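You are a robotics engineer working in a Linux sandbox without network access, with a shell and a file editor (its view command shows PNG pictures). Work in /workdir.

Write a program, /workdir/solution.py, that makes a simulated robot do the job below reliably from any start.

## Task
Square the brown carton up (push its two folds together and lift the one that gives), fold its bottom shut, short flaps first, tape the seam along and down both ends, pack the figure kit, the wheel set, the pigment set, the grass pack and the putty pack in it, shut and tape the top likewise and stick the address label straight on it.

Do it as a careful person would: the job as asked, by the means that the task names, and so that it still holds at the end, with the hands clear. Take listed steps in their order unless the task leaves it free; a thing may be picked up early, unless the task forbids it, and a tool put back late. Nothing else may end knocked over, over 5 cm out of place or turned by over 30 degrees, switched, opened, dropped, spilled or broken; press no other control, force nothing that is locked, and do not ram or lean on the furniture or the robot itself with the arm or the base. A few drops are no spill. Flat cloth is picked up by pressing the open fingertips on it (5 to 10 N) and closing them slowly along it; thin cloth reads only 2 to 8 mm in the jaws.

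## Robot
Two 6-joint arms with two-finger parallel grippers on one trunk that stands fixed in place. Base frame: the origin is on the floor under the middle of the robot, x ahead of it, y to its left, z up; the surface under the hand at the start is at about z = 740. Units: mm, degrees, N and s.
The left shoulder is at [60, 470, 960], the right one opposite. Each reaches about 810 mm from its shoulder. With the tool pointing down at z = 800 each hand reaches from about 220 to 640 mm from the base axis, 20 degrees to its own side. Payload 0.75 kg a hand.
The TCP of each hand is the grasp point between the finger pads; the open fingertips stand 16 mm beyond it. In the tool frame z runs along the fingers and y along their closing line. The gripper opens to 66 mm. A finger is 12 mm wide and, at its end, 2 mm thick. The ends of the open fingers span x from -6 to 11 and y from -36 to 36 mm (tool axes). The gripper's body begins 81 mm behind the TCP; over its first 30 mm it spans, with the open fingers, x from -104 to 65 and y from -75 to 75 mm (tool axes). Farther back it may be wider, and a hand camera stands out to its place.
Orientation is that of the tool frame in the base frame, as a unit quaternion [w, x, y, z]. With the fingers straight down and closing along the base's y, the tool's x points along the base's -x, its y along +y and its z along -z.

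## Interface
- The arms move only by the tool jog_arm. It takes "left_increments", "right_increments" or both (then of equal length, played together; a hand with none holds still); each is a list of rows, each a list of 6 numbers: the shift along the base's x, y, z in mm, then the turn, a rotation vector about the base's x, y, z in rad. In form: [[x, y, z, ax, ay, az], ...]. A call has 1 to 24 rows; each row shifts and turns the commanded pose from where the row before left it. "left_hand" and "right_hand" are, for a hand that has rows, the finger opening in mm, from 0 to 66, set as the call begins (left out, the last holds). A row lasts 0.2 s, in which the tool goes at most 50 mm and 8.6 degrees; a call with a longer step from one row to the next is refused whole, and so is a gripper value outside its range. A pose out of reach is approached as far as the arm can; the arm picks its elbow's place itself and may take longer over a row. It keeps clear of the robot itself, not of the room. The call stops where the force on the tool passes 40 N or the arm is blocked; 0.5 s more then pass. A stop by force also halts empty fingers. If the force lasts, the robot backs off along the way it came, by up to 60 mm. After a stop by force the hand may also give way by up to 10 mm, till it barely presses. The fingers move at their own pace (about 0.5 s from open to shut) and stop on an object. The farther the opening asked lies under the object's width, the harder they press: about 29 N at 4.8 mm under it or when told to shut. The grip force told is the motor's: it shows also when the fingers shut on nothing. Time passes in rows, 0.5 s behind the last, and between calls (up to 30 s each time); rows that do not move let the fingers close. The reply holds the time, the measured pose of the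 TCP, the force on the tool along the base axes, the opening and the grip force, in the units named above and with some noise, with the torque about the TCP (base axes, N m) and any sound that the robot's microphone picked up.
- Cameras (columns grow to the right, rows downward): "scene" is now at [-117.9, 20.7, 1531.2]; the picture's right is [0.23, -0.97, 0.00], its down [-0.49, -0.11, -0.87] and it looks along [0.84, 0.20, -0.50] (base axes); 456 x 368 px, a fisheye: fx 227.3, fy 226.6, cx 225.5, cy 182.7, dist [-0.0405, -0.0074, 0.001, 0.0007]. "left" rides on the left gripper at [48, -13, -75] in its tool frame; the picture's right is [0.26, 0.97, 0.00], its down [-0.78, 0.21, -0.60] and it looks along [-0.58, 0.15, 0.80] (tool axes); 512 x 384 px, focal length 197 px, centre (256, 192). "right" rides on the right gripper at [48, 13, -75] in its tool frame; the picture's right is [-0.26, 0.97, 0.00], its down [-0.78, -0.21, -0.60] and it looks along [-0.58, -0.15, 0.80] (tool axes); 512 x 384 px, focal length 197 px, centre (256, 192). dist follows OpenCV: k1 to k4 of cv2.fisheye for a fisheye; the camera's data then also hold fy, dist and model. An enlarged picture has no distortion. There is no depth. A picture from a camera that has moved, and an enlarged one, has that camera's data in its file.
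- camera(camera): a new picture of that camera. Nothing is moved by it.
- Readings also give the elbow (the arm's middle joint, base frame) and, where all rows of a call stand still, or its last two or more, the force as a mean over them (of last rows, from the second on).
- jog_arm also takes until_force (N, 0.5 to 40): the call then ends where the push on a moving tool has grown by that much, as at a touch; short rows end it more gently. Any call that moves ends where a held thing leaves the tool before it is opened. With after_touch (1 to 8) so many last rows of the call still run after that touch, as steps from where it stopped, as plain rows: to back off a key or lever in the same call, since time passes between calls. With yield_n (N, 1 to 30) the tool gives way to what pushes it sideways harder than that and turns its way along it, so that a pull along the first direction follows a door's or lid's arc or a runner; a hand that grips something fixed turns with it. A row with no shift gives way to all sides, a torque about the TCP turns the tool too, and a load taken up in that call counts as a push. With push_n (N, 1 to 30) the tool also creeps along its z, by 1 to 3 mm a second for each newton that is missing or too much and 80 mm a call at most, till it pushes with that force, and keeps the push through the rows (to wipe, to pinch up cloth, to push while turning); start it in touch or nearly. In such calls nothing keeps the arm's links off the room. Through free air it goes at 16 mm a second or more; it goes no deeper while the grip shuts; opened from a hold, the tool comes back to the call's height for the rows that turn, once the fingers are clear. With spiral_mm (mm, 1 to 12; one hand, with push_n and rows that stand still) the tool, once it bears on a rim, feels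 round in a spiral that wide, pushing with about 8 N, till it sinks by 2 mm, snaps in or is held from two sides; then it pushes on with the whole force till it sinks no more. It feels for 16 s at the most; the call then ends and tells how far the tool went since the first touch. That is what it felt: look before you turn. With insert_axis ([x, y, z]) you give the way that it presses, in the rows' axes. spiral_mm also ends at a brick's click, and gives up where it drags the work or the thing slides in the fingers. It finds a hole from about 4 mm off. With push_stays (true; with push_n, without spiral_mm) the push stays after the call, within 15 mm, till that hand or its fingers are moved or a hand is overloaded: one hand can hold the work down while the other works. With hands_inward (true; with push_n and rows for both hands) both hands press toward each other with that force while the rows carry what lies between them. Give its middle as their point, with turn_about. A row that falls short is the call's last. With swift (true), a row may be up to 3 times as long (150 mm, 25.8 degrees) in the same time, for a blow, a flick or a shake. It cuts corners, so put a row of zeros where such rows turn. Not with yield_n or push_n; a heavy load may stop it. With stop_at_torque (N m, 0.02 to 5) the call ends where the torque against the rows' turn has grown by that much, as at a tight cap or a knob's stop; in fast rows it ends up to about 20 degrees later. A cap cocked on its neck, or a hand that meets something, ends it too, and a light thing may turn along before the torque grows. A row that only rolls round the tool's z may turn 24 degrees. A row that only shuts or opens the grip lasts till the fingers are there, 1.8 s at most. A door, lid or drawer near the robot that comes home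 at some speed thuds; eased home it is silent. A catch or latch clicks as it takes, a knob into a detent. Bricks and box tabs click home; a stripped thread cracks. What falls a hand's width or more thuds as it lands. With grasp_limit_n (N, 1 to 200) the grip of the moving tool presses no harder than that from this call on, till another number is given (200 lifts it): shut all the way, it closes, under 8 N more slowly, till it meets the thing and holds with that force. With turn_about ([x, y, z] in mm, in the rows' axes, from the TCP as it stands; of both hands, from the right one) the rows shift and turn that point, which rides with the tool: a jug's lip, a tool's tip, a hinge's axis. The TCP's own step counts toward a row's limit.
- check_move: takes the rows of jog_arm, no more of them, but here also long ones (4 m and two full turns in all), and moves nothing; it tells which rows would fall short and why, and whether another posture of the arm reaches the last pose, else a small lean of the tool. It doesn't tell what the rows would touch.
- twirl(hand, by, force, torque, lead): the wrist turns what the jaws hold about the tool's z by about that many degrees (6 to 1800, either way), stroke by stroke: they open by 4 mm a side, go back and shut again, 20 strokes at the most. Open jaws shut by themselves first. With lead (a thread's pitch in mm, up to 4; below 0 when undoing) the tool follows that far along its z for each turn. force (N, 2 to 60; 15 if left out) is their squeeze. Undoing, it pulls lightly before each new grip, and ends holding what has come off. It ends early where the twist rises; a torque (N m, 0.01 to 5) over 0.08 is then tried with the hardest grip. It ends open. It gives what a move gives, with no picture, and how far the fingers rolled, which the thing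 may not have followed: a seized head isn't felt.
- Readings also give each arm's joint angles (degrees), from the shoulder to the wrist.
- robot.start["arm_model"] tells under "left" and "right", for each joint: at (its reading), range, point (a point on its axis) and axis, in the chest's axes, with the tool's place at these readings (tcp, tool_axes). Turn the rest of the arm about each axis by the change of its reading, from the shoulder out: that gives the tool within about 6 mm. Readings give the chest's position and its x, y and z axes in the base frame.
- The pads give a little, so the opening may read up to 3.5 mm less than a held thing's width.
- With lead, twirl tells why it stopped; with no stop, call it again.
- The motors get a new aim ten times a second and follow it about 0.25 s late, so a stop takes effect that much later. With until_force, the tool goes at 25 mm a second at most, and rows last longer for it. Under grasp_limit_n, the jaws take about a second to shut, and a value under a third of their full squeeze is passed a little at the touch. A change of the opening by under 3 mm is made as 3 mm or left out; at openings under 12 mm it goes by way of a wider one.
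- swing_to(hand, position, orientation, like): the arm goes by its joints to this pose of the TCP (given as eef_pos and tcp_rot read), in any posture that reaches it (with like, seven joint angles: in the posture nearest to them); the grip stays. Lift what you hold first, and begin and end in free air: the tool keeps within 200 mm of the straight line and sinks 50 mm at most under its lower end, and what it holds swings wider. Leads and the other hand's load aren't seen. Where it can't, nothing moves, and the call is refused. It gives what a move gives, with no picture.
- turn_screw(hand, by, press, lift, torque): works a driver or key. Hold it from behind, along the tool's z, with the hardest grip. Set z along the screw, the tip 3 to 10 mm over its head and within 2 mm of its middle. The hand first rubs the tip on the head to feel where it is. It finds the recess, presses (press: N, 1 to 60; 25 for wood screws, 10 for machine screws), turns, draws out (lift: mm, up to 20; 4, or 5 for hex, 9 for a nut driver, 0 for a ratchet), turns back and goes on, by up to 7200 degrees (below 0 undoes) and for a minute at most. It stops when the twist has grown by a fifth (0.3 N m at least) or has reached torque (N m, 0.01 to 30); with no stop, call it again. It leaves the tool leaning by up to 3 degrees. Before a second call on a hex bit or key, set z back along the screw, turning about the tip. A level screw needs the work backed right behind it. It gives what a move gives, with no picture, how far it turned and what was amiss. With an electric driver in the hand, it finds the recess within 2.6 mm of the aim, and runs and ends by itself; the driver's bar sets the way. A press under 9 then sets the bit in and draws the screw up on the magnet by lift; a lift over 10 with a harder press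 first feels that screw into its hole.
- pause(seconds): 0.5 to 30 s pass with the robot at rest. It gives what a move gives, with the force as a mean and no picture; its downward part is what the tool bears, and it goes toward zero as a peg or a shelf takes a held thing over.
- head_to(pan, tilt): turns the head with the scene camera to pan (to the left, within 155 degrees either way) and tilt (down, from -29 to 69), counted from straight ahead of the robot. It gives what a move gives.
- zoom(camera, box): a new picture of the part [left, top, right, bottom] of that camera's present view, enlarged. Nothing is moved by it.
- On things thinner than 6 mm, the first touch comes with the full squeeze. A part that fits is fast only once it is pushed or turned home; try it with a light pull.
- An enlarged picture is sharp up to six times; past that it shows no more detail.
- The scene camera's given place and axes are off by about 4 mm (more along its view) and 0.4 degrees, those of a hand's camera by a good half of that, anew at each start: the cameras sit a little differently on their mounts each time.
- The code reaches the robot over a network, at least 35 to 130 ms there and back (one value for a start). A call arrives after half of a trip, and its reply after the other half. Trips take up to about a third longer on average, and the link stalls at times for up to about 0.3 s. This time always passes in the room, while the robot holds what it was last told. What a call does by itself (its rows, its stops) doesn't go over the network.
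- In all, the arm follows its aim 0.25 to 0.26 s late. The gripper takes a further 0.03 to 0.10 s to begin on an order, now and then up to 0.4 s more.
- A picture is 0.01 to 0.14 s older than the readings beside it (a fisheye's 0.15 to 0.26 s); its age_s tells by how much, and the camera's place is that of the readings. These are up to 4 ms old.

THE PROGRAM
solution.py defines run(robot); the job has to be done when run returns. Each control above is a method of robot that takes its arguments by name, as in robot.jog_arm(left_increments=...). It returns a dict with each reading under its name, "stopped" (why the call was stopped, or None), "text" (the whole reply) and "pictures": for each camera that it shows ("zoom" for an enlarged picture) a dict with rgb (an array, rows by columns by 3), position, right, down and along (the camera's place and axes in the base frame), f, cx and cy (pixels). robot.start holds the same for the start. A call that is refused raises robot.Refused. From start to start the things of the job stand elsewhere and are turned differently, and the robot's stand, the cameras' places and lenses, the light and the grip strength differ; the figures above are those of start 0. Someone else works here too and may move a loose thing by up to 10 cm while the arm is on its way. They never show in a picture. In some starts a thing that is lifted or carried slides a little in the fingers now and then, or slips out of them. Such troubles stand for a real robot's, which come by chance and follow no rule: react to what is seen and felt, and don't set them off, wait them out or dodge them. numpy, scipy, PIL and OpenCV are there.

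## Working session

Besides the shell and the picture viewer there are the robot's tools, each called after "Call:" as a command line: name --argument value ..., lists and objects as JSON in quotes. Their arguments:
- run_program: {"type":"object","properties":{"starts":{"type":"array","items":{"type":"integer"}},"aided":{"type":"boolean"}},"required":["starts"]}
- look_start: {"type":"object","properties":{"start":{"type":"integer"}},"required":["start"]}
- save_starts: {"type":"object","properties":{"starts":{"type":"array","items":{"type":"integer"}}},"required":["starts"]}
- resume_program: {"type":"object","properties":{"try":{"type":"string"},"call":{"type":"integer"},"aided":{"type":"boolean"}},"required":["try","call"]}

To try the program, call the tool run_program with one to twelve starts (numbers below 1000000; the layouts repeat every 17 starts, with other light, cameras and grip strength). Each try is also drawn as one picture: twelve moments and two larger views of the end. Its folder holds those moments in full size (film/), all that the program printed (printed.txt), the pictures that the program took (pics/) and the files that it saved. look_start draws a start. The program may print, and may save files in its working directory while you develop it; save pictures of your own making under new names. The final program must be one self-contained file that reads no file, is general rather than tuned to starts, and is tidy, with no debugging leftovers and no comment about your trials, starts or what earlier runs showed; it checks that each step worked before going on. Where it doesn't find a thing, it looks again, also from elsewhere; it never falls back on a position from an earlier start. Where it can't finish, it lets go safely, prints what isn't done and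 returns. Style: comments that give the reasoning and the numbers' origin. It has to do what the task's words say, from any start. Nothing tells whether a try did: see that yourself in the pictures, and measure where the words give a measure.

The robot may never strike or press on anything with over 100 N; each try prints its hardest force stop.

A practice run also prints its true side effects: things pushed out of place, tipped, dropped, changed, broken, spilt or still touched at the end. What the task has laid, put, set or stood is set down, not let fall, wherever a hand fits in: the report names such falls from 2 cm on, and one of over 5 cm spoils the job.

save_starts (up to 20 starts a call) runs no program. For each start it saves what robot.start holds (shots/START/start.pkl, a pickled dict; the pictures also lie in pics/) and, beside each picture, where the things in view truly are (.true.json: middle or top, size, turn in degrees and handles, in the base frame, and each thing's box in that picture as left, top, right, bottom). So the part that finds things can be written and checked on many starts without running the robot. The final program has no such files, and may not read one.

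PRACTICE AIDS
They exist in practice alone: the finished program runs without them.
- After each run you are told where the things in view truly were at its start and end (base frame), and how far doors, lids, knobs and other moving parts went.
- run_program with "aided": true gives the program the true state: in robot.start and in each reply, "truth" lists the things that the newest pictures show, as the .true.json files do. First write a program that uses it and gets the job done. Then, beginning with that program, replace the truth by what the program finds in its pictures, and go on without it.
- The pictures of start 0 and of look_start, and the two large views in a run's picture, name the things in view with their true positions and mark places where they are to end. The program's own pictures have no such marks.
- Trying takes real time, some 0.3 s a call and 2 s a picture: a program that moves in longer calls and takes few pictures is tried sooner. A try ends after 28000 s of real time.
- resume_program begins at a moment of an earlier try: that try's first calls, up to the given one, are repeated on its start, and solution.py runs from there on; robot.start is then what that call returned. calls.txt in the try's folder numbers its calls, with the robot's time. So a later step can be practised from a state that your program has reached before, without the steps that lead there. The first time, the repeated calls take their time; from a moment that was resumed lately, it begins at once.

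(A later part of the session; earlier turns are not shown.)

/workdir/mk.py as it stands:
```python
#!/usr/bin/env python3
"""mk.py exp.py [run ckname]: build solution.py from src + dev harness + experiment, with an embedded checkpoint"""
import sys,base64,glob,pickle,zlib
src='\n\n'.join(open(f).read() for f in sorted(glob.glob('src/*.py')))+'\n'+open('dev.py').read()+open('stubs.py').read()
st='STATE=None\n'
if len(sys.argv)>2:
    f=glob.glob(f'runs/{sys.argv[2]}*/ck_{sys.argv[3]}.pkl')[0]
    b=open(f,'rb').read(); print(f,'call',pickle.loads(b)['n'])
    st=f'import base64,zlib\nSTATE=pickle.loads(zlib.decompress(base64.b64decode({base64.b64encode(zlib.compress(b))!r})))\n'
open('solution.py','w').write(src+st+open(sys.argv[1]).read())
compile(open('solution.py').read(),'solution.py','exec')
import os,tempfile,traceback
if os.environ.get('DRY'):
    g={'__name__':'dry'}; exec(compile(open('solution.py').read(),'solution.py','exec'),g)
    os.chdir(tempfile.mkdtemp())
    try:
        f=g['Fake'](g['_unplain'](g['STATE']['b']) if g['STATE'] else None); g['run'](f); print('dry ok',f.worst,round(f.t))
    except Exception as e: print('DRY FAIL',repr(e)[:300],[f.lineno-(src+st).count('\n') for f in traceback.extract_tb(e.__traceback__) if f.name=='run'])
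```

```bash
cd /workdir; cat src/68_see_gun.py src/70_tape.py src/80_label.py src/90_run.py
```

```text
# ---------------------------------------------------------------- finding the tape gun

# The gun's frame is in its middle: x from the handle to the roller, z along the roller's axle. Measured in pictures.
HANDLE, ROLL, ROLLER = vec(-95, -17, 0), vec(41, 6.5, 0), vec(141.5, -51.5, 0)
GUN_FOOT, GUN_MIDDLE, ROLLER_RADIUS, GUN_WEIGHT = vec(149, -55, -27), vec(35, 0, 0), 12, 3.5
GUN_PARTS = [block(Pose(), (-147, -21), (-27, -7), (-13.5, 13.5)), drum(ROLL[:2], 54, (-24, 24)),
             drum(ROLL[:2], 36.5, (-24.4, 24.4)), drum(ROLLER[:2], 13.5, (-23, 23)),
             Prism(Pose(), [(-33, -33), (101, -51), (142, -58.5), (147, -49.5), (73, 18), (-32, 20)], -28, -27)]
# It lies on its plate; after a fall it may also lie on the other side, or stand on its roll or on its roller.
GUN_SHAPES = {state: (place((TABLE + height) * Z, R, ROLL), GUN_PARTS) for state, R, height in (
    ("flat", np.eye(3), 29), ("upside down", rx(180), 27),
    ("on its roll", ry(-21) @ rx(-90), 54), ("on its roller", ry(-7) @ rx(90), 57))}


def find_gun(eye):
    """First by its colours, as the only place with much orange and much red, then by its edges."""
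    view = eye.view(vec(400, -300, TABLE), 900)
    places = lattice((190, 650), (-700, 150), n=120) @ np.eye(3)[:2] + (TABLE + 45) * Z
    size = int(110 * view.scale(vec(400, -450, TABLE)))
    orange, red = (cv2.blur(np.float32(view.tinted(tint)), (size, size)) for tint in ("orange", "red"))
    roll = places[view.read(places, orange * red).argmax()]
    return find(eye, "tape gun", GUN_SHAPES, Pose(roll * (1, 1, 0)), 50, 180)


def in_hand(swing, along, twist, across=0, aside=0, roll=0):
    """The gun's frame in the tool's, with the handle between the pads; its weight rolls it there by 1.5 degrees."""
    return place((across, aside, along), ry(swing) @ axes(-X, x=Z) @ rz(twist) @ rx(roll + 1.5), HANDLE)


def find_held_gun(body, eye):
    """The gun swings and twists between the pads and may slide, so it is looked at before each use.

    Gives its frame in the tool's, and whether it sits squarely between the pads.
    """
    arm = body.arm["right"]
    view = eye.view(arm.pose @ vec(-50, 0, 110), 360, masked=False)

    def score(numbers, slack):
        gun = arm.pose @ in_hand(*numbers)
        off_middle = ((numbers[3:] / vec(70, 12, 80)) ** 2).sum()
        return view.support(gun @ points, directions @ gun.R.T, slack)[0] * (1 - off_middle)

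    best = 0, vec(-25, 15, 0, 0, 0, 0)
    for across, roll in ((0, 0), (-14, 0), (14, 0), (-14, 15), (-14, -15), (14, 15), (14, -15)):
        points, directions = sketch(view, arm.pose @ in_hand(-25, 15, 0, roll=roll), GUN_PARTS, 4)
        starts = [vec(*start, twist, across, 0, roll) for start in lattice((-48, 6), (-15, 57), n=19)
                  for twist in range(3, -13, -2)]
        starts.sort(key=lambda numbers: -score(numbers, 3))
        steps = vec(1, 2, 1, 2, 1, 3 * bool(across))
        fits = [climb(lambda numbers: score(numbers, 1.5), start, steps, 2) for start in starts[:12]]
        best = max([best] + [climb(lambda numbers: score(numbers, 0.7), fit, steps / 2, 2) for _, fit in fits], key=first)
        if best[0] > 0.17:      # in plain view it scores about 0.24
            break
    DBGH(body, *best)
    return in_hand(*best[1]), best[0] > 0.12 and abs(best[1][3]) < 9
# ---------------------------------------------------------------- taping

GUN_READY = Pose((370, -370, 1090), rx(15) @ ry(26) @ DOWN)       # the gun then hangs clear of everything


def on_handle(gun, pitch=0):
    return place(gun @ HANDLE, axes(-Z, y=gun.R[:, 1]) @ ry(pitch), 8 * Z)


def check_gun(body):
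    if not 14 < body.arm["right"].width < 32:       # the handle reads 22 mm
        raise Trouble("the tape gun isn't in the fingers")


def lay_gun_flat(body, eye, gun):
    """A gun that stands on edge after a fall only slides when it is pushed. So it is taken by the top of its roll,
    stood where the hand has room to lean, and tipped onto its plate."""
    side = np.sign(np.cross(gun.R[:, 0], gun.R[:, 2])[2])       # 1 if the plate is on its right
    # Frames on the table under the roll, with y along its axle and away from the plate.
    here = Pose(vec(*(gun @ ROLL)[:2], TABLE), axes(Z, y=gun.R[:, 2]))
    there = Pose((400, -340 + 78 * side, TABLE), axes(Z, y=side * Y))
    tipped = [there @ place(-24 * Y, rx(a), -24 * Y) for a in range(0, 56, 11)]     # it goes over from 28 degrees on
    grips = [place((0, -2, 83), rz(flip) @ DOWN) for flip in (0, 180)]
    grip = min(grips, key=lambda grip: max(abs(joints_for("right", frame @ grip)[5]) for frame in (here, there)))
    body.swing(right=here @ grip + 110 * Z, grip={"right": 66})
    body.move(right=here @ grip + 50 * Z, free=True)
    confirm(eye, gun)
    body.move(right=here @ grip, speed=6)
    if not 44 < body.grip("right", 0, rows=5, grasp_limit_n=200) < 60:
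        raise Trouble("the tape gun's roll isn't in the fingers")
    body.move(right=here @ grip + (10, 0, 25), speed=8)
    body.move(right=body.arm["right"].arc_to(there @ grip + 25 * Z), speed=15, spin=4)
    body.move(right=[frame @ grip for frame in tipped], speed=6, spin=3)
    body.release("right", 66)
    body.move(right=tipped[-1] @ grip @ Pose(-45 * Z), speed=4)
    body.leave(["right"])


def take_gun(body, eye, gun):
    """The gun lies on its side. Lifted by the handle, it swings down between the pads till it hangs nearly straight."""
    grips = (on_handle(gun, pitch) for pitch in (0, 12, -12, 24, -24, 36, -36, 48, -48))
    tool = next((t for t in grips if at_ease("right", t) and gap(t @ HAND_BODY, *PLATE) > 0), None)
    if tool is None:
        raise Trouble("the tape gun lies out of reach")
    arm = body.arm["right"]
    body.swing(right=tool + 150 * Z, grip={"right": 50})
    body.move(right=tool + 40 * Z, free=True)
    confirm(eye, gun)
    body.move(right=tool, speed=10)
    body.grip("right", 0, rows=5, grasp_limit_n=200)
    check_gun(body)
    eye.gun_home = eye.gun_home or gun      # should it fall, it still belongs here
    arm.put_down = lambda: put_gun_back(body, eye)
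    arm.load = GUN_WEIGHT * Z, vec(-55, 17, 118)
    level = axes(Z, x=gun.R[:, 0])
    body.move(right=[eased("right", on_handle(gun) + level @ way) for way in ((20, 0, 112), (80, 0, 212), (100, 30, 312))],
              speed=15)
    body.move(right=arm.arc_to(GUN_READY), spin=4, free=True)
    if gun.state == "upside down":      # it has swung the wrong way; tilted on, its weight brings it round
        body.move(right=[Pose(GUN_READY.p, ry(22) @ GUN_READY.R) - 70 * Z, GUN_READY], speed=10, spin=3, free=True)
    check_gun(body)
    held, square = find_held_gun(body, eye)
    if not square:
        raise Trouble("the tape gun has slid in the fingers")
    arm.contact, arm.load = held @ ROLLER, (GUN_WEIGHT * Z, held @ GUN_MIDDLE)
    return held


def put_gun_back(body, eye):
    """Stands the gun on its roller's end where that lay, and lowers the handle on an arc about it."""
    arm, gun = body.arm["right"], eye.gun_home
    tool = on_handle(gun)
    body.move(right=GUN_READY, speed=20, spin=4, free=True)
    body.move(right=tool + gun.R @ (140, 0, 292), speed=20, spin=4, free=True)
    check_gun(body)
    foot = find_held_gun(body, eye)[0] @ GUN_FOOT
    radius, hang = np.hypot(foot[0], foot[2]), heading((-foot[0], foot[2]))

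    def leaning(angle, rise=-1):
        return place(gun @ (GUN_FOOT + 11 * X) + rise * Z, tool.R, vec(-radius * cosd(angle), foot[1], radius * sind(angle)))

    body.move(right=leaning(hang, 15), speed=15, free=True)
    body.move(right=leaning(hang, 2), speed=5)
    arm.unload()
    body.move(right=[leaning(a) for a in np.linspace(hang, 9, 9)], speed=10)
    body.release("right", 50)
    body.leave(["right"])


def rolling(box, held, y, z, lean, push=(0, 0), aside=0):
    """The tool's pose that puts the roller's axle across the seam at y, z; the handle leans ahead, to the right."""
    R = rx(lean) @ ry(aside) @ axes(X, x=-Z)
    return (box @ place((0, y, z), R, ROLLER) @ held.inv()).pushing(box.R @ (0, *push))


def holding_down(box, rise, force=0):
    """The left fingers on both long flaps near their left end, one each side of the seam."""
    return (box @ place((0, 90, CARD + rise), rx(-45) @ rz(90) @ DOWN)).pushing(-force * Z)


def backing(box, z, back=0, force=0):
    """The left fingers against the left wall, at the height where the gun presses on the right one."""
    return (box @ place((0, END + 3.5 + back, z), rx(-50) @ rz(90) @ DOWN)).pushing(-force * box.R[:, 1])


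def tape_along(body, eye, box, held):
    """From just left of the middle along the seam to its right end. The tape only takes where the seam is shut."""
    top = CARD + ROLLER_RADIUS
    body.swing(left=holding_down(box, 100) + 60 * Y, grip={"left": 56})
    body.move(left=holding_down(box, 60), free=True)
    confirm(eye, box)
    body.move(left=[holding_down(box, 40), holding_down(box, 6, 8), holding_down(box, 0, 15)], speed=5)
    check_gun(body)
    body.move(right=[rolling(box, held, -184, 77, 32, aside=-13), rolling(box, held, -94, 75, 39, aside=-9),
                     rolling(box, held, 26, top + 20, 43)], speed=20, spin=4, free=True)
    check_gun(body)
    held, square = find_held_gun(body, eye)
    if not square:
        body.move(right=rolling(box, held, -184, 77, 32, aside=-13), speed=20, spin=4)
        raise Trouble("the tape gun has slid in the fingers")
    body.move(right=[rolling(box, held, 26, top, 39, (0, -f)) for f in (3, 10)], speed=5)
    # The push twists the handle by 3 degrees between the pads, so the roller ends about 11 mm short of its aim.
    body.move(right=rolling(box, held, -END, top, 39, (-1, -10)), speed=5)
    DBGW(body, box, 'end')
    return held


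def tape_down(body, eye, box, held):
    """On round the edge and two thirds down the wall, as the leaflet shows it; there the tape is cut."""
    top, wall = CARD + ROLLER_RADIUS, -END - ROLLER_RADIUS
    body.move(left=[holding_down(box, 0), holding_down(box, 25) + 45 * Y], speed=8)
    body.move(left=backing(box, -30, 12), free=True, grip={"left": 66})
    body.move(left=backing(box, -30), speed=4)
    body.move(right=[rolling(box, held, -END, top + 9, 43), rolling(box, held, wall - 6, top + 8, 56),
                     rolling(box, held, wall - 12, 0, 65)], speed=6, spin=3, free=True)
    check_gun(body)
    held, _ = find_held_gun(body, eye)      # the tape is on, so there is no taking the gun anew
    # On the wall the handle twists the other way: by 5.5 degrees at a touch, by 7 under the push, when the carton also
    # yields by 5 mm. The push must come within 25 mm of the edge, or the tape tears there instead of going round.
    play = np.clip(6.5 + np.degrees(held.R[1, 0]), 0, 5.5)      # in a weak grip the gun's weight has taken that up
    loose, twisted = (held @ place(HANDLE, rz(-twist), HANDLE) for twist in (play, 7))
    body.move(right=rolling(box, held, wall - 2, -7, 67), speed=4)
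    DBGW(body, box, 'touch')
    body.move(right=rolling(box, loose, wall - 1, -11, 65), speed=4, spin=2)
    DBGW(body, box, 'loose')
    body.move(backing(box, -26, 0, 6), rolling(box, twisted, wall + 4, -9, 63, (6, 0)), speed=4, spin=2)
    DBGW(body, box, 'press')
    body.move(backing(box, -60, 0, 6), rolling(box, twisted, wall + 5, -54, 61, (6, 0)), speed=4, spin=2)
    DBGW(body, box, 'wall')
    # Tipped up, the gun bears on its blade, some 35 mm above the roller, and that cuts the tape.
    body.follow([{"left": backing(box, z, 0, 7), "right": rolling(box, twisted, wall + y, -56, lean, (7, 0))}
                 for lean, y, z in ((51, 6, -55), (44, 7, -40), (39, 2, -30), (35, -2, -27))], speed=5, spin=2)
    body.move(left=backing(box, -30, 15), speed=10,
              right=[rolling(box, held, wall - 18, -42, 39), rolling(box, held, wall - 63, -2, 39, aside=-5)])
    body.leave(["left"])


def wall_taped(body, eye, box):
    """The head can't see the end walls, so the right hand's camera looks."""
    body.swing(right=place(box @ (0, -END - 130, 20), rx(60) @ rz(90) @ DOWN), grip={"right": 66})
    view = eye.hand_view("right")
    body.rest(["right"])
    return taped(view, box @ Pose(-END * Y, rx(90)), range(-8, -48, -6))


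def tape_right_half(body, eye, rim):
    """The gun can't start on the left wall within the arm's reach, so a seam is taped in two overlapping halves."""
    box = find_carton(eye, boxes(rim, AJAR, CLOSED))
    if taped(eye.view(box.p, 320), box + CARD * Z, range(-104, 10, 8)) and wall_taped(body, eye, box):
        return True
    spot = flat_pose(WORK[0] - 3, WORK[1] - 3, rim, -2)     # farther out or round, the right arm can't follow the seam
    if not agree(box, spot, 14, 6):
        return slide(body, eye, box, spot, 1 if yaw_of(box) < 0 else -1)
    gun = find_gun(eye)
    if abs(gun.R[2, 2]) < 0.5:
        return lay_gun_flat(body, eye, gun)
    held = tape_along(body, eye, box, take_gun(body, eye, gun))
    tape_down(body, eye, box, held)
    put_gun_back(body, eye)
# ---------------------------------------------------------------- the label

LABEL = block(Pose(), (-57, 57), (-38, 38), (-0.2, 0))      # x runs along it, away from the end that is pinched
FEEDER = block(Pose(), (-22, 83), (-59, 59), (-75, -0.3))   # under it
LABEL_BITE = vec(-44, 0, 0)
LABEL_SPOT = flat_pose(WORK[0] - 10, 205, RIM_ON_BOTTOM)
# As the leaflet shows it: on one flap, along the seam, in the middle of its length; 5 mm from the carton's edge.
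LABEL_PLACE = flat_pose(-34, 0, 2, 90)


def find_label(eye):
    return find(eye, "label", {"on its feeder": (Pose((TABLE + 75) * Z), [LABEL, FEEDER])},
                flat_pose(585, -40, 0), 130, 45, masked=False)


def find_held_label(body, eye, held):
    """A label may stick at its first touch, so how it sits in the fingers is seen while it hangs. It bends in thirds."""
    pinch = body.arm["right"].pose @ held
    view = eye.view(pinch @ (40 * X), 280)
    brush = cv2.getStructuringElement(cv2.MORPH_ELLIPSE, (int(15 * view.scale(pinch.p)) * 2 + 1,) * 2)
    paper = cv2.morphologyEx(np.uint8(view.white), cv2.MORPH_CLOSE, brush) > 0
    evidence = Evidence(view, np.select([paper, view.blind], [1, 0], -1))

    def cover(numbers):
        frame, sums = pinch @ flat_pose(*numbers[:2], 0, numbers[2]) @ Pose((-57 - LABEL_BITE[0]) * X), []
        for bend in (0, *numbers[3:]):
            frame = frame @ Pose(R=ry(bend))
            sums.append(evidence.within(frame @ lattice((0, 38), (-38, 38), (0, 0), n=2)))
            frame = frame @ Pose(38 * X)
        return np.sum(sums, 0)

    total, numbers = max((climb(lambda numbers: cover(numbers)[0], (0, 0, twist, 12, 4), (2, 2, 2, 2, 4), 5)
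                          for twist in (0, -15, 15)), key=first)
    DBG('label held %.2f' % (total / cover(numbers)[1]), numbers)
    if total < 0.5 * cover(numbers)[1]:
        raise Trouble("the label isn't in the fingers")
    return held @ flat_pose(*numbers[:2], 0, numbers[2])


def on_right_wall(box, back=0):
    return box @ place((0, -END - 3.5 - back, -50), rx(50) @ rz(-90) @ DOWN)


def make_room(body, eye):
    """The hand has to come at the label low and from the work spot, so the carton is pushed to the left."""
    box = find_carton(eye, boxes(RIM_ON_BOTTOM, CLOSED), (WORK[0], 115))
    if box.p[1] > LABEL_SPOT.p[1] - 20:
        return True
    body.swing(right=on_right_wall(box, 50) + 100 * Z, grip={"right": 66})
    body.move(right=on_right_wall(box, 12), free=True)
    confirm(eye, box)
    body.move(right=on_right_wall(box), speed=5)
    body.move(right=[on_right_wall(box.toward(LABEL_SPOT, t)) for t in np.linspace(0, 1, 6)[1:]], speed=12)
    body.move(right=on_right_wall(LABEL_SPOT, 40) + 20 * Z, speed=15)
    body.leave(["right"])


def pinching(label, skew):
    """One finger over the label's near end and one under it; the hand's rear camera is on the right."""
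    return label @ place(LABEL_BITE, rz(skew) @ ry(-68) @ rz(-90) @ DOWN)


def take_label(body, eye):
    """Draws the label off its feeder. Gives the frame of its pinched end in the tool's frame."""
    label = find_label(eye)
    skew = next((s for s in range(0, 41, 4) if at_ease("right", pinching(label, s) + 25 * Z)), None)
    if skew is None:
        raise Trouble("the label lies out of reach")
    tool, back = pinching(label, skew), label.R @ rz(skew) @ -X
    body.swing(right=tool + 70 * back + 90 * Z, grip={"right": 24})
    body.move(right=tool + 35 * back + 5 * Z, free=True)
    confirm(eye, label)
    body.move(right=tool, speed=6)
    body.grip("right", 0, rows=5, grasp_limit_n=200)
    body.move(right=[tool + 4 * back + 15 * Z, tool + 16 * back + 35 * Z, tool + 36 * back + 65 * Z], speed=4)
    body.move(right=tool + 90 * back + 135 * Z, speed=12)
    return Pose(TIP, axes(Y, x=tool.R.T @ label.R[:, 0]))


def laying(spot, held, along, rise):
    """The pinched end slopes by 28 degrees, so that the finger under it stays off the carton."""
    return spot @ Pose(LABEL_BITE + (along, 0, rise), ry(28)) @ held.inv()


def on_label(spot, along, rise=0, force=0):
    return (spot @ place((along, 0, rise), ry(20) @ DOWN)).pushing(-force * Z)


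def stick_label(body, eye):
    box = find_carton(eye, boxes(RIM_ON_BOTTOM, CLOSED), LABEL_SPOT.p[:2])
    spot = box @ LABEL_PLACE
    view = eye.view(spot.p, 300)
    if view.read(spot @ lattice((-50, 50), (-34, 34), (0, 0), n=15), view.white).mean() > 0.3:
        if not agree(find(eye, "label", {"on the carton": (Pose(), [LABEL])}, spot, 30, 20, span=300), spot, 30, 5):
            raise Trouble("the label has gone on askew")
        return True
    held = take_label(body, eye)
    body.swing(right=eased("right", laying(spot, held, -40, 115)))
    held = find_held_label(body, eye, held)
    confirm(eye, box)
    # The free end comes down 62 mm under the pinch. The hand then draws back, so that this end needn't slide.
    body.move(right=laying(spot, held, 19, 80), speed=15, free=True)
    body.move(right=[laying(spot, held, *way) for way in ((19, 62), (4, 36), (0, 10))], speed=5)
    body.swing(left=on_label(spot, 30, 90), grip={"left": 44})
    body.move(left=on_label(spot, 30, 20), free=True)
    body.move(left=[on_label(spot, 30), on_label(spot, 30, force=8)], speed=5)
    body.release("right", 10)
    body.move(right=laying(spot, held, -25, 10), speed=4)
    body.move(right=laying(spot, held, -60, 35), speed=10)
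    body.leave(["right"])
    for along in (46, 23, 0, -23, -46):
        body.move(left=[body.arm["left"].goal.pushing(0 * Z) + 14 * Z, on_label(spot, along, 14), on_label(spot, along),
                        on_label(spot, along, force=9)], speed=7)
    body.leave(["left"])
# ---------------------------------------------------------------- the job

def withdraw(body):
    """Puts down what is still held, lets go, and takes both hands up and back to rest."""
    for hand, arm in body.arm.items():
        put_down, arm.put_down = arm.put_down, None
        with suppress(Trouble):
            if put_down and arm.width > 14:
                put_down()
        arm.unload()
        with suppress(Trouble):
            body.release(hand, min(66, arm.width + 12))
    for _ in range(3):
        with suppress(Trouble):
            return body.leave()


def see_through(body, eye, rounds, step, *args):
    """Repeats a step, which begins by looking and says True once it sees its work done."""
    reason = "it doesn't stay so"
    for _ in range(rounds):
        try:
            if step(body, eye, *args):
                return
        except Trouble as trouble:
            DBGT(body, step, trouble)
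            reason = trouble
            withdraw(body)
    raise Trouble(reason)


def calibrate(body, eye):
    return eye.calibrate()


def shutting(side, rim):
    return [(f"fold the {side} flaps", 5, fold_flaps, rim), (f"tape half of the {side} seam", 10, tape_right_half, rim),
            ("turn the carton across", 4, turn_across, rim), ("turn it on", 4, turn_along, rim),
            (f"tape the rest of the {side} seam", 10, tape_right_half, rim)]


PLAN = [("calibrate the hands", 2, calibrate), ("clear the work spot", 16, clear_packs),
        ("square the carton up", 12, square_up), ("stand it up", 4, stand_up), *shutting("bottom", RIM_ON_FLAPS),
        ("turn it over", 4, turn_over), ("open its top wide", 4, splay), ("pack the five packs", 14, pack_next),
        *shutting("top", RIM_ON_BOTTOM), ("push the carton aside", 4, make_room), ("stick the label on", 4, stick_label)]


def run(robot):
    body = Body(robot)
    eye = Eye(body)
    for n, (_, *step) in enumerate(PLAN):
        try:
            see_through(body, eye, *step)
        except Trouble as trouble:
            print(f"Stopped, because {trouble}. Not done: " + "; ".join(task for task, *_ in PLAN[n:]) + ".")
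            return
    print("The carton is packed, taped and labelled.")
```

```bash
cd /workdir; cat stubs.py; cat e1.py; cat G; python3 mk.py e1.py; ls runs | tail -5; df -h . | tail -1
```

```text
# ======== debugging hooks ========
def _t(name):
    t=DEV.T.get(name); return t if t and t.get('n',DEV.n)>=DEV.n-3 else None
def DBG(*a): P('  ',*a)
def truebox(T):
    t=T['brown carton']; yaw=wrap(t['yaw']+90,180); c=vec(*t['centre'])
    w=[T[n] for n in T if n.startswith('brown carton ') and n.split()[2] in('left','right','back','inside') and T[n].get('n')==t.get('n')]
    d=rz(t['yaw']+90)@vec(76.7,0,0); ref=np.array((w[0].get('centre') or w[0]['top']))
    return min((c+d,c-d),key=lambda p:np.linalg.norm((p-ref)[:2])),yaw
def flaps():
    n=DEV.T['brown carton'].get('n')
    return ' '.join(''.join(w[0] if w!='bottom' else 'B' for w in k.split()[2:] if w!='flap')+f"={t['now']:.1f}" for k,t in sorted(DEV.T.items()) if 'now' in t and t.get('n')==n and abs(t['now'])>.9 and k[13:] not in('back wall','right wall'))
def DBGF(name,score,pose,state):
    e=''
    try:
        if name=='carton' and _t('brown carton'):
            t=_t('brown carton'); p,yaw=truebox(DEV.T) if pose.p[2]>800 else (vec(*t['centre']),t['yaw']+90)
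            e=f"err {(pose.p-p)[:2]} {wrap(yaw_of(pose)-yaw,180):.1f} {flaps()}"
        elif name=='tape gun' and _t('red tape gun'):
            t=_t('red tape gun'); e=f"err {pose.p-t['centre']} {wrap(yaw_of(pose)-t['yaw'],180):.1f} tilt {t['tilt']}"
        elif 'label' in name and _t('address label'):
            t=_t('address label'); e=f"err {pose.p-t['centre']} {wrap(yaw_of(pose)-t['yaw']-90,180):.1f}"
    except Exception as x: e=repr(x)
    P('   see',name,'%.2f'%score,state,pose.p.round(),round(yaw_of(pose),1),e)
def DBGK(best):
    o=[]
    for n,(s,p) in best.items():
        t=_t(n); o.append(f"{n[:3]} {s:.2f}"+('' if p is None else ('' if p.size==PACKS[n] else f' {p.size}')+(f" {(p.p-t['centre'])[:2].round()}{wrap(yaw_of(p)-t['yaw'],180):.0f}"+(f" tilt{t['tilt']}" if t['tilt'] else '') if t else f' {p.p[:2].round()}')))
    P('   packs','; '.join(o))
def DBGH(body,best,numbers):
    e=''; t=_t('red tape gun')
    if t:
        a=body.arm['right']; c=A(*t['centre']); d=unit(c-A(*t['handles'][0])); z=unit(np.cross(d,a.pose.R[:,1]))
        e=a.pose@in_hand(*numbers)@ROLLER-Pose(c,np.column_stack([d,np.cross(z,d),z])@rz(-10.6))@vec(143,-45.5,0)
    P('   held %.2f'%best,numbers,e)
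def DBGA(tag,frame,body,look=False):
    P('  ',tag,*[x for h,a in body.arm.items() if a.goal.p[2]<1100 for x in(h[0].upper(),frame.inv()@(a.pose@a.contact),'e',a.held_back()[:3],'F',a.force.round())])
    if look and DEV.T: allq(body)
def DBGP(body,hand,name,want):
    if DEV.T and DEV.deep:
        look(body,want.p,76); t=DEV.T[name]
        P('  set',name,want.inv()@t['centre']+PACKS[name][2]/2*Z,round(wrap(t['yaw']-yaw_of(want),180)),t['tilt'],body.arm[hand].width,body.arm[hand].held_back()[:3])
def DBGT(body,step,trouble):
    import traceback
    P('TROUBLE',step.__name__,trouble,[f'{f.name}:{f.lineno}' for f in traceback.extract_tb(trouble.__traceback__)][1:]); ck(body,f'trouble{DEV.n}')
def DBGW(b,box,tag):
    if not DEV.T: return
    look(b,b.arm['right'].pose@vec(-50,0,110),170)
    t=DEV.T['red tape gun']; a=b.arm['right']; c=A(*t['centre']); d=unit(c-A(*t['handles'][0])); z=unit(np.cross(d,a.pose.R[:,1]))
    G=Pose(c,np.column_stack([d,np.cross(z,d),z])@rz(-10.6)); p,yaw=truebox(DEV.T); C=flat_pose(p[0],p[1],box.p[2],yaw)
    P('W',tag,(C.inv()@(G@vec(143,-45.5,0))).round(),'tw %.1f'%np.degrees(np.arcsin((a.pose.inv()@G).R[1,0])),'F',a.force[1:].round())
DEV.deep=False
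def drive(robot,steps):
    """runs the steps, with a checkpoint behind each"""
    b=begin(robot)
    if STATE is None or 'eye' not in STATE: eye=Eye(b)
    else: eye=_unplain(STATE['eye']); eye.body=b
    DEV.eye=eye; DEV.scene=eye.lens
    for s in steps:
        name=getattr(s,'__name__','x')
        try: s(b,eye)
        except Trouble as e:
            DBGT(b,s,e); P('GAVE UP'); return
        ck(b,name)
    P('ALL DONE')
def plan(first=0,last=99):
    def mk(i,s):
        f=lambda b,eye: see_through(b,eye,*s[1:]); f.__name__=f's{i:02d}_{s[2].__name__}'; return f
    return [mk(i,s) for i,s in enumerate(PLAN) if first<=i<=last]
def rest(b,eye): b.rest()
def run(robot):
    DEV.verbose=False
    drive(robot,plan())
#!/bin/bash
# G run [pattern]: logs of a run (all starts), flap angles near zero left out
for d in /workdir/runs/$1_start*; do echo "== ${d##*/}"; grep -E "${2:-.}" $d/log.txt | sed -E 's/ [bflr][Bt]=-?0\.[0-9]//g; s/np\.float64//g; s/  +/ /g; s/\[ /[/g' | tail -${N:-60} | cut -c1-${W:-220}; done
093_start6
093_start7
093_start8
093_start9
094_start8
/dev/vda        252G  5.0G   77G   7% /
```

Call:
run_program --starts '[10,11,12,13]' --aided true

```text
start 10: the program ran to its end; ended at 1721 s after 801 calls; force stops 0; side effects: none; picture: runs/095_start10/film.png
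truly, at the start (base frame, mm): figure kit middle [381.0, 65.0, 753.0], turned -100.0 degrees; brown carton inside top [312.0, -115.0, 818.0], turned -98.0 degrees; wheel set middle [497.0, 176.0, 755.0], turned 157.0 degrees; pigment set middle [281.0, 237.0, 757.0], turned -33.0 degrees; grass pack middle [616.0, 133.0, 752.0], turned 173.0 degrees; putty pack middle [480.0, 79.0, 754.0], turned -5.0 degrees; address label middle [538.0, -34.0, 815.0], turned -87.0 degrees; brown carton left wall middle [356.0, -86.0, 748.0], turned to 2.0 degrees (shut 90.0, open 0.0); brown carton left bottom flap middle [277.0, -74.0, 748.0], turned to 0.0 degrees (shut 90.0, open 0.0); brown carton front bottom flap middle [268.0, -108.0, 742.0], turned to 0.0 degrees (shut 90.0, open 0.0); brown carton left top flap middle [435.0, -97.0, 748.0], turned to 0.0 degrees (shut 90.0, open 0.0); brown carton front top flap middle [434.0, -132.0, 742.0], turned to 0.0 degrees (shut 90.0, open 0.0); brown carton back wall middle [330.0, -269.0, 751.0], turned to 178.0 degrees (shut 90.0, open 0.0); brown carton back bottom flap middle [247.0, -257.0, 751.0], turned to 0.0 degrees (shut 90.0, open 0.0); brown carton back top flap middle [413.0, -281.0, 751.0], turned to 0.0 degrees (shut 90.0, open 0.0); label feeder middle [564.0, -32.0, 777.0], turned -87.0 degrees
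truly, at the end (base frame, mm): brown carton middle [421.0, 205.0, 787.0], turned -91.0 degrees; address label middle [314.0, 205.0, 835.0], turned 0.0 degrees; brown carton left top flap middle [345.0, 279.0, 829.0], turned to 89.9 degrees (shut 90.0, open 0.0); brown carton back top flap middle [305.0, 206.0, 833.0], turned to 90.3 degrees (shut 90.0, open 0.0); brown carton left wall middle [345.0, 317.0, 787.0], turned to 89.9 degrees (shut 90.0, open 0.0); brown carton front top flap middle [383.0, 205.0, 833.0], turned to 90.2 degrees (shut 90.0, open 0.0); brown carton back wall middle [267.0, 206.0, 787.0], turned to 90.1 degrees (shut 90.0, open 0.0); brown carton right top flap middle [343.0, 132.0, 829.0], turned to 89.9 degrees (shut 90.0, open 0.0); red tape gun middle [449.0, -502.0, 769.0], turned -4.0 degrees
truly, parts that move: brown carton left wall turns from 90 (shut) to 0 (open) degrees: 2 at the start, 2 to 133.1 on the way, 89.9 at the end; brown carton left bottom flap turns from 90 (shut) to 0 (open) degrees: 0 at the start, 0 to 137.4 on the way, 89.7 at the end; brown carton front bottom flap turns from 90 (shut) to 0 (open) degrees: 0 at the start, 0 to 90.3 on the way, 90 at the end; brown carton left top flap turns from 90 (shut) to 0 (open) degrees: 0 at the start, 0 to 136.6 on the way, 89.9 at the end; brown carton front top flap turns from 90 (shut) to 0 (open) degrees: 0 at the start, -73.5 to 90.3 on the way, 90.2 at the end; brown carton back wall turns from 90 (shut) to 0 (open) degrees: 178 at the start, 46.9 to 178 on the way, 90.1 at the end; brown carton back bottom flap turns from 90 (shut) to 0 (open) degrees: 0 at the start, 0 to 90.3 on the way, 90 at the end; brown carton back top flap turns from 90 (shut) to 0 (open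) degrees: 0 at the start, -73.9 to 90.3 on the way, 90.3 at the end

start 11: the program ran to its end; ended at 1704 s after 787 calls; force stops 0; side effects: none; picture: runs/095_start11/film.png
truly, at the start (base frame, mm): brown carton middle [405.0, -121.0, 742.0], turned -102.0 degrees; figure kit middle [330.0, 89.0, 753.0], turned 138.0 degrees; brown carton inside top [366.0, -113.0, 818.0], turned -102.0 degrees; wheel set middle [257.0, 185.0, 755.0], turned 4.0 degrees; pigment set middle [410.0, 255.0, 757.0], turned -94.0 degrees; grass pack middle [429.0, 128.0, 752.0], turned -166.0 degrees; putty pack middle [634.0, 90.0, 754.0], turned -168.0 degrees; address label middle [579.0, -36.0, 815.0], turned -99.0 degrees; brown carton back bottom flap middle [291.0, -250.0, 751.0], turned to 0.0 degrees (shut 90.0, open 0.0); brown carton front bottom flap middle [323.0, -103.0, 742.0], turned to 0.0 degrees (shut 90.0, open 0.0); brown carton back wall middle [373.0, -267.0, 751.0], turned to 178.0 degrees (shut 90.0, open 0.0); brown carton left bottom flap middle [334.0, -70.0, 748.0], turned to 0.0 degrees (shut 90.0, open 0.0); brown carton left wall middle [412.0, -87.0, 748.0], turned to 2.0 degrees (shut 90.0, open 0.0); brown carton back top flap middle [455.0, -285.0, 751.0], turned to 0.0 degrees (shut 90.0, open 0.0); brown carton front top flap middle [487.0, -138.0, 742.0], turned to 0.0 degrees (shut 90.0, open 0.0); brown carton left top flap middle [490.0, -103.0, 748.0], turned to 0.0 degrees (shut 90.0, open 0.0)
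truly, at the end (base frame, mm): brown carton middle [417.0, 211.0, 787.0], turned -90.0 degrees; figure kit middle [317.0, 288.0, 760.0], turned -1.0 degrees; brown carton inside top [340.0, 210.0, 748.0], turned -90.0 degrees; wheel set middle [320.0, 122.0, 762.0], turned 1.0 degrees; pigment set middle [319.0, 237.0, 763.0], turned -176.0 degrees; grass pack middle [321.0, 182.0, 758.0], turned 1.0 degrees; putty pack middle [321.0, 195.0, 783.0], turned 1.0 degrees; address label middle [309.0, 210.0, 835.0], turned 1.0 degrees; brown carton left top flap middle [340.0, 284.0, 829.0], turned to 90.0 degrees (shut 90.0, open 0.0); brown carton back top flap middle [302.0, 210.0, 833.0], turned to 90.3 degrees (shut 90.0, open 0.0); brown carton left wall middle [339.0, 322.0, 787.0], turned to 89.9 degrees (shut 90.0, open 0.0); brown carton front top flap middle [379.0, 210.0, 833.0], turned to 90.2 degrees (shut 90.0, open 0.0); red tape gun middle [377.0, -467.0, 769.0], turned -12.0 degrees; brown carton back wall middle [263.0, 209.0, 787.0], turned to 90.1 degrees (shut 90.0, open 0.0); brown carton right top flap middle [341.0, 136.0, 829.0], turned to 90.0 degrees (shut 90.0, open 0.0); brown carton left bottom flap middle [340.0, 284.0, 745.0], turned to 89.7 degrees (shut 90.0, open 0.0)
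truly, parts that move: brown carton back bottom flap turns from 90 (shut) to 0 (open) degrees: 0 at the start, 0 to 90.3 on the way, 90 at the end; brown carton front bottom flap turns from 90 (shut) to 0 (open) degrees: 0 at the start, 0 to 90.3 on the way, 90 at the end; brown carton back wall turns from 90 (shut) to 0 (open) degrees: 178 at the start, 46.7 to 178 on the way, 90.1 at the end; brown carton left bottom flap turns from 90 (shut) to 0 (open) degrees: 0 at the start, 0 to 137.2 on the way, 89.7 at the end; brown carton left wall turns from 90 (shut) to 0 (open) degrees: 2 at the start, 2 to 133.3 on the way, 89.9 at the end; brown carton back top flap turns from 90 (shut) to 0 (open) degrees: 0 at the start, -76.9 to 90.3 on the way, 90.3 at the end; brown carton front top flap turns from 90 (shut) to 0 (open) degrees: 0 at the start, -76.6 to 90.3 on the way, 90.2 at the end; brown carton left top flap turns from 90 (shut) to 0 (open) degrees: 0 at the start, 0 to 136.6 on the way, 90 at the end

start 12: the program ran to its end; ended at 1739 s after 823 calls; force stops 0; side effects: none; picture: runs/095_start12/film.png
truly, at the start (base frame, mm): brown carton middle [314.0, -110.0, 742.0], turned -93.0 degrees; figure kit middle [271.0, 136.0, 753.0], turned -77.0 degrees; brown carton inside top [274.0, -108.0, 818.0], turned -93.0 degrees; wheel set middle [362.0, 69.0, 755.0], turned -110.0 degrees; pigment set middle [367.0, 155.0, 757.0], turned 10.0 degrees; grass pack middle [450.0, 55.0, 752.0], turned -116.0 degrees; putty pack middle [640.0, 121.0, 754.0], turned -11.0 degrees; address label middle [630.0, -46.0, 815.0], turned -81.0 degrees; brown carton left wall middle [315.0, -75.0, 748.0], turned to 2.0 degrees (shut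 90.0, open 0.0); brown carton left top flap middle [395.0, -79.0, 748.0], turned to 0.0 degrees (shut 90.0, open 0.0); brown carton left bottom flap middle [235.0, -71.0, 748.0], turned to 0.0 degrees (shut 90.0, open 0.0); brown carton front top flap middle [397.0, -114.0, 742.0], turned to 0.0 degrees (shut 90.0, open 0.0); brown carton front bottom flap middle [230.0, -106.0, 742.0], turned to 0.0 degrees (shut 90.0, open 0.0); brown carton back bottom flap middle [222.0, -256.0, 751.0], turned to 0.0 degrees (shut 90.0, open 0.0); brown carton back wall middle [306.0, -260.0, 751.0], turned to 178.0 degrees (shut 90.0, open 0.0); brown carton back top flap middle [390.0, -264.0, 751.0], turned to 0.0 degrees (shut 90.0, open 0.0)
truly, at the end (base frame, mm): brown carton middle [419.0, 200.0, 787.0], turned -91.0 degrees; figure kit middle [324.0, 286.0, 760.0], turned -1.0 degrees; brown carton inside top [342.0, 202.0, 748.0], turned -91.0 degrees; wheel set middle [319.0, 115.0, 762.0], turned 179.0 degrees; pigment set middle [322.0, 227.0, 763.0], turned 179.0 degrees; grass pack middle [321.0, 174.0, 758.0], turned 179.0 degrees; putty pack middle [320.0, 186.0, 783.0], turned 179.0 degrees; address label middle [312.0, 202.0, 835.0], turned -1.0 degrees; brown carton left top flap middle [344.0, 276.0, 829.0], turned to 89.9 degrees (shut 90.0, open 0.0); brown carton back top flap middle [303.0, 203.0, 833.0], turned to 90.3 degrees (shut 90.0, open 0.0); brown carton left wall middle [344.0, 314.0, 787.0], turned to 89.9 degrees (shut 90.0, open 0.0); brown carton front top flap middle [381.0, 201.0, 833.0], turned to 90.2 degrees (shut 90.0, open 0.0); brown carton back wall middle [265.0, 204.0, 787.0], turned to 90.1 degrees (shut 90.0, open 0.0);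 brown carton right top flap middle [340.0, 128.0, 829.0], turned to 89.9 degrees (shut 90.0, open 0.0); red tape gun middle [426.0, -464.0, 769.0], turned 2.0 degrees; brown carton left bottom flap middle [344.0, 276.0, 745.0], turned to 89.7 degrees (shut 90.0, open 0.0)
truly, parts that move: brown carton left wall turns from 90 (shut) to 0 (open) degrees: 2 at the start, 2 to 132.9 on the way, 89.9 at the end; brown carton left top flap turns from 90 (shut) to 0 (open) degrees: 0 at the start, 0 to 136.6 on the way, 89.9 at the end; brown carton left bottom flap turns from 90 (shut) to 0 (open) degrees: 0 at the start, 0 to 137.5 on the way, 89.7 at the end; brown carton front top flap turns from 90 (shut) to 0 (open) degrees: 0 at the start, -76.2 to 90.3 on the way, 90.2 at the end; brown carton front bottom flap turns from 90 (shut) to 0 (open) degrees: 0 at the start, 0 to 90.3 on the way, 90 at the end; brown carton back bottom flap turns from 90 (shut) to 0 (open) degrees: 0 at the start, 0 to 90.3 on the way, 90 at the end; brown carton back wall turns from 90 (shut) to 0 (open) degrees: 178 at the start, 47.1 to 178 on the way, 90.1 at the end; brown carton back top flap turns from 90 (shut) to 0 (open) degrees: 0 at the start, -77.4 to 90.3 on the way, 90.3 at the end

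start 13: the program ran to its end; ended at 1722 s after 801 calls; force stops 0; side effects: none; picture: runs/095_start13/film.png
truly, at the start (base frame, mm): figure kit middle [279.0, 139.0, 753.0], turned -36.0 degrees; brown carton inside top [350.0, -148.0, 818.0], turned -118.0 degrees; wheel set middle [421.0, 245.0, 755.0], turned -142.0 degrees; pigment set middle [341.0, 44.0, 757.0], turned 156.0 degrees; grass pack middle [458.0, 70.0, 752.0], turned -113.0 degrees; putty pack middle [617.0, 85.0, 754.0], turned -105.0 degrees; address label middle [581.0, -35.0, 815.0], turned -88.0 degrees; brown carton left wall middle [402.0, -136.0, 748.0], turned to 2.0 degrees (shut 90.0, open 0.0); brown carton left bottom flap middle [331.0, -98.0, 748.0], turned to 0.0 degrees (shut 90.0, open 0.0); brown carton left top flap middle [472.0, -173.0, 748.0], turned to 0.0 degrees (shut 90.0, open 0.0); brown carton front bottom flap middle [311.0, -127.0, 742.0], turned to 0.0 degrees (shut 90.0, open 0.0); brown carton front top flap middle [459.0, -206.0, 742.0], turned to 0.0 degrees (shut 90.0, open 0.0); brown carton back wall middle [315.0, -299.0, 751.0], turned to 178.0 degrees (shut 90.0, open 0.0); brown carton back bottom flap middle [241.0, -259.0, 751.0], turned to 0.0 degrees (shut 90.0, open 0.0); brown carton back top flap middle [389.0, -338.0, 751.0], turned to 0.0 degrees (shut 90.0, open 0.0); label feeder middle [607.0, -34.0, 777.0], turned -88.0 degrees
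truly, at the end (base frame, mm): brown carton middle [424.0, 209.0, 787.0], turned -91.0 degrees; figure kit middle [329.0, 288.0, 760.0], turned -177.0 degrees; brown carton inside top [347.0, 210.0, 748.0], turned -91.0 degrees; wheel set middle [326.0, 122.0, 762.0], turned -1.0 degrees; pigment set middle [328.0, 234.0, 763.0], turned 0.0 degrees; grass pack middle [328.0, 181.0, 758.0], turned 179.0 degrees; putty pack middle [327.0, 196.0, 782.0], turned 179.0 degrees; address label middle [315.0, 209.0, 835.0], turned -1.0 degrees; brown carton left top flap middle [348.0, 284.0, 829.0], turned to 89.9 degrees (shut 90.0, open 0.0); brown carton back top flap middle [309.0, 210.0, 833.0], turned to 90.2 degrees (shut 90.0, open 0.0); brown carton left wall middle [349.0, 322.0, 787.0], turned to 89.9 degrees (shut 90.0, open 0.0); brown carton front top flap middle [386.0, 209.0, 833.0], turned to 90.2 degrees (shut 90.0, open 0.0); brown carton back wall middle [270.0, 211.0, 787.0], turned to 90.1 degrees (shut 90.0, open 0.0); red tape gun middle [392.0, -474.0, 769.0], turned -2.0 degrees; brown carton right top flap middle [346.0, 136.0, 829.0], turned to 89.9 degrees (shut 90.0, open 0.0); brown carton left bottom flap middle [348.0, 284.0, 745.0], turned to 89.7 degrees (shut 90.0, open 0.0)
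truly, parts that move: brown carton left wall turns from 90 (shut) to 0 (open) degrees: 2 at the start, 2 to 132.5 on the way, 89.9 at the end; brown carton left bottom flap turns from 90 (shut) to 0 (open) degrees: 0 at the start, 0 to 137.2 on the way, 89.7 at the end; brown carton left top flap turns from 90 (shut) to 0 (open) degrees: 0 at the start, 0 to 136.5 on the way, 89.9 at the end; brown carton front bottom flap turns from 90 (shut) to 0 (open) degrees: 0 at the start, 0 to 90.3 on the way, 90 at the end; brown carton front top flap turns from 90 (shut) to 0 (open) degrees: 0 at the start, -76.8 to 90.3 on the way, 90.2 at the end; brown carton back wall turns from 90 (shut) to 0 (open) degrees: 178 at the start, 47.5 to 178 on the way, 90.1 at the end; brown carton back bottom flap turns from 90 (shut) to 0 (open) degrees: 0 at the start, 0 to 90.3 on the way, 90 at the end; brown carton back top flap turns from 90 (shut) to 0 (open) degrees: 0 at the start, -75.4 to 90.3 on the way, 90.2 at the end
```

```bash
cd /workdir; ./G 095 'TROUBLE|GAVE|ALL DONE'; N=14 ./G 095 'tape \[|label held|see label|packed' 
```

```text
== 095_start10
801 ALL DONE
== 095_start11
787 ALL DONE
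== 095_start12
56 TROUBLE clear_packs an arm was stopped (stopped in row 1 (left hand): the held thing left the tool; the commanded pose is now the measured one) ['clear_packs:993', 'set_aside:982', 'set_down:955', 'swing:375', 'move:1
349 TROUBLE tape_right_half an arm was stopped (stopped in row 5 (right hand): the held thing left the tool; the commanded pose is now the measured one) ['tape_right_half:1650', 'take_gun:1529', 'move:1866', 'move:351']
823 ALL DONE
== 095_start13
801 ALL DONE
== 095_start10
477 packed [1143. 907. 0. 0. 0.]
502 packed [1046. 881. 1045. 0. 0.]
527 packed [1126. 854. 1008. 996. 0.]
552 packed [1131. 844. 907. 374. 953.]
583 tape [-1 -2 -2 -2 -2 -2 -2 -2 -2 -2 -2 -2 -2 -1 -1]
597 tape [0 0 -1 -1 -2 -2 -1 -2 -2 -2 -2 -3 -2 -2 -1]
654 tape [47 46 46 45 45 46 46 47 47 48 48 49 49 49 51]
658 tape [90 90 83 87 87 87 92]
688 tape [0 -1 -1 -1 -1 -1 -1 -1 0 49 49 49 50 51 51]
745 tape [49 47 47 47 47 48 48 47 48 49 49 50 50 50 51]
749 tape [79 74 73 80 77 83 80]
765 see label 0.30 on its feeder [535. -35. 815.] 2.4 err [-3.3 -1.2 0. ] -0.6
779 label held 0.96 [-1.4 4.2 0.5 12.8 4. ]
801 see label 0.33 on the carton [315. 202. 836.] 89.2 err [0.9 -2.6 0.5] -0.8
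== 095_start11
453 packed [1055. 0. 0. 0. 0.]
478 packed [1058. 834. 0. 0. 0.]
503 packed [1061. 853. 916. 0. 0.]
528 packed [1038. 804. 880. 919. 0.]
553 packed [1055. 799. 797. 352. 863.]
584 tape [0 0 -2 -2 -3 -3 -3 -3 -3 -3 -3 -3 -4 -3 -3]
641 tape [52 50 50 50 49 49 50 50 50 50 50 51 51 51 52]
645 tape [86 86 85 83 87 92 92]
675 tape [0 -1 0 0 -1 0 0 -1 3 50 50 50 51 51 52]
732 tape [51 50 49 49 49 49 50 50 50 50 51 51 51 52 52]
736 tape [82 80 80 84 84 88 85]
752 see label 0.27 on its feeder [578. -44. 815.] -9.6 err [-0.8 -8.5 0. ] -0.6
765 label held 0.95 [-2.4 1.6 0. 14.5 0.5]
787 see label 0.33 on the carton [313. 205. 836.] 90.0 err [4.5 -4.7 0.5] -1.0
== 095_start12
499 packed [1019. 811. 0. 0. 0.]
524 packed [1014. 812. 1121. 0. 0.]
549 packed [1006. 785. 1078. 972. 0.]
574 packed [1011. 784. 990. 340. 965.]
605 tape [0 -1 -3 -1 -1 -1 -1 -1 -1 -2 -2 -2 -2 -2 -1]
619 tape [0 -2 -1 -1 -2 -2 -1 -2 -2 -2 -2 -2 -2 -2 -2]
676 tape [49 47 47 46 46 46 46 47 46 48 48 49 49 49 51]
680 tape [82 79 78 79 78 81 83]
710 tape [1 -1 0 -1 -1 -1 -1 -1 2 48 48 48 50 51 51]
767 tape [49 48 47 48 46 47 48 47 48 48 49 50 50 50 51]
771 tape [79 75 76 78 81 79 82]
787 see label 0.26 on its feeder [634. -42. 815.] 9.0 err [3.9 4. 0. ] -0.0
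801 label held 0.95 [0.1 2.8 -0.6 14. 2.2]
823 see label 0.34 on the carton [315. 204. 836.] 89.3 err [3.2 2.4 0.5] 0.3
== 095_start13
477 packed [1256. 906. 0. 0. 0.]
502 packed [1220. 903. 1118. 0. 0.]
527 packed [1213. 905. 1161. 972. 0.]
552 packed [1215. 877. 1140. 344. 738.]
583 tape [1 -1 0 0 0 0 0 0 0 0 0 -1 0 0 0]
597 tape [0 -2 -6 -4 0 0 -2 0 0 0 0 0 -4 -1 0]
654 tape [34 32 32 32 33 33 33 34 35 35 36 37 39 40 41]
658 tape [84 79 77 76 75 77 79]
688 tape [0 -1 -1 -1 -1 -1 -1 -1 0 37 38 39 40 41 43]
745 tape [35 33 33 33 34 34 35 36 36 37 38 39 41 42 42]
749 tape [79 70 69 70 71 69 73]
765 see label 0.27 on its feeder [576. -40. 815.] 1.2 err [-4.9 -5. 0. ] -0.8
779 label held 0.93 [0.8 3.6 0.8 12.2 3.5]
801 see label 0.32 on the carton [315. 204. 836.] 89.2 err [-0.3 -5.2 0.5] 0.2
```

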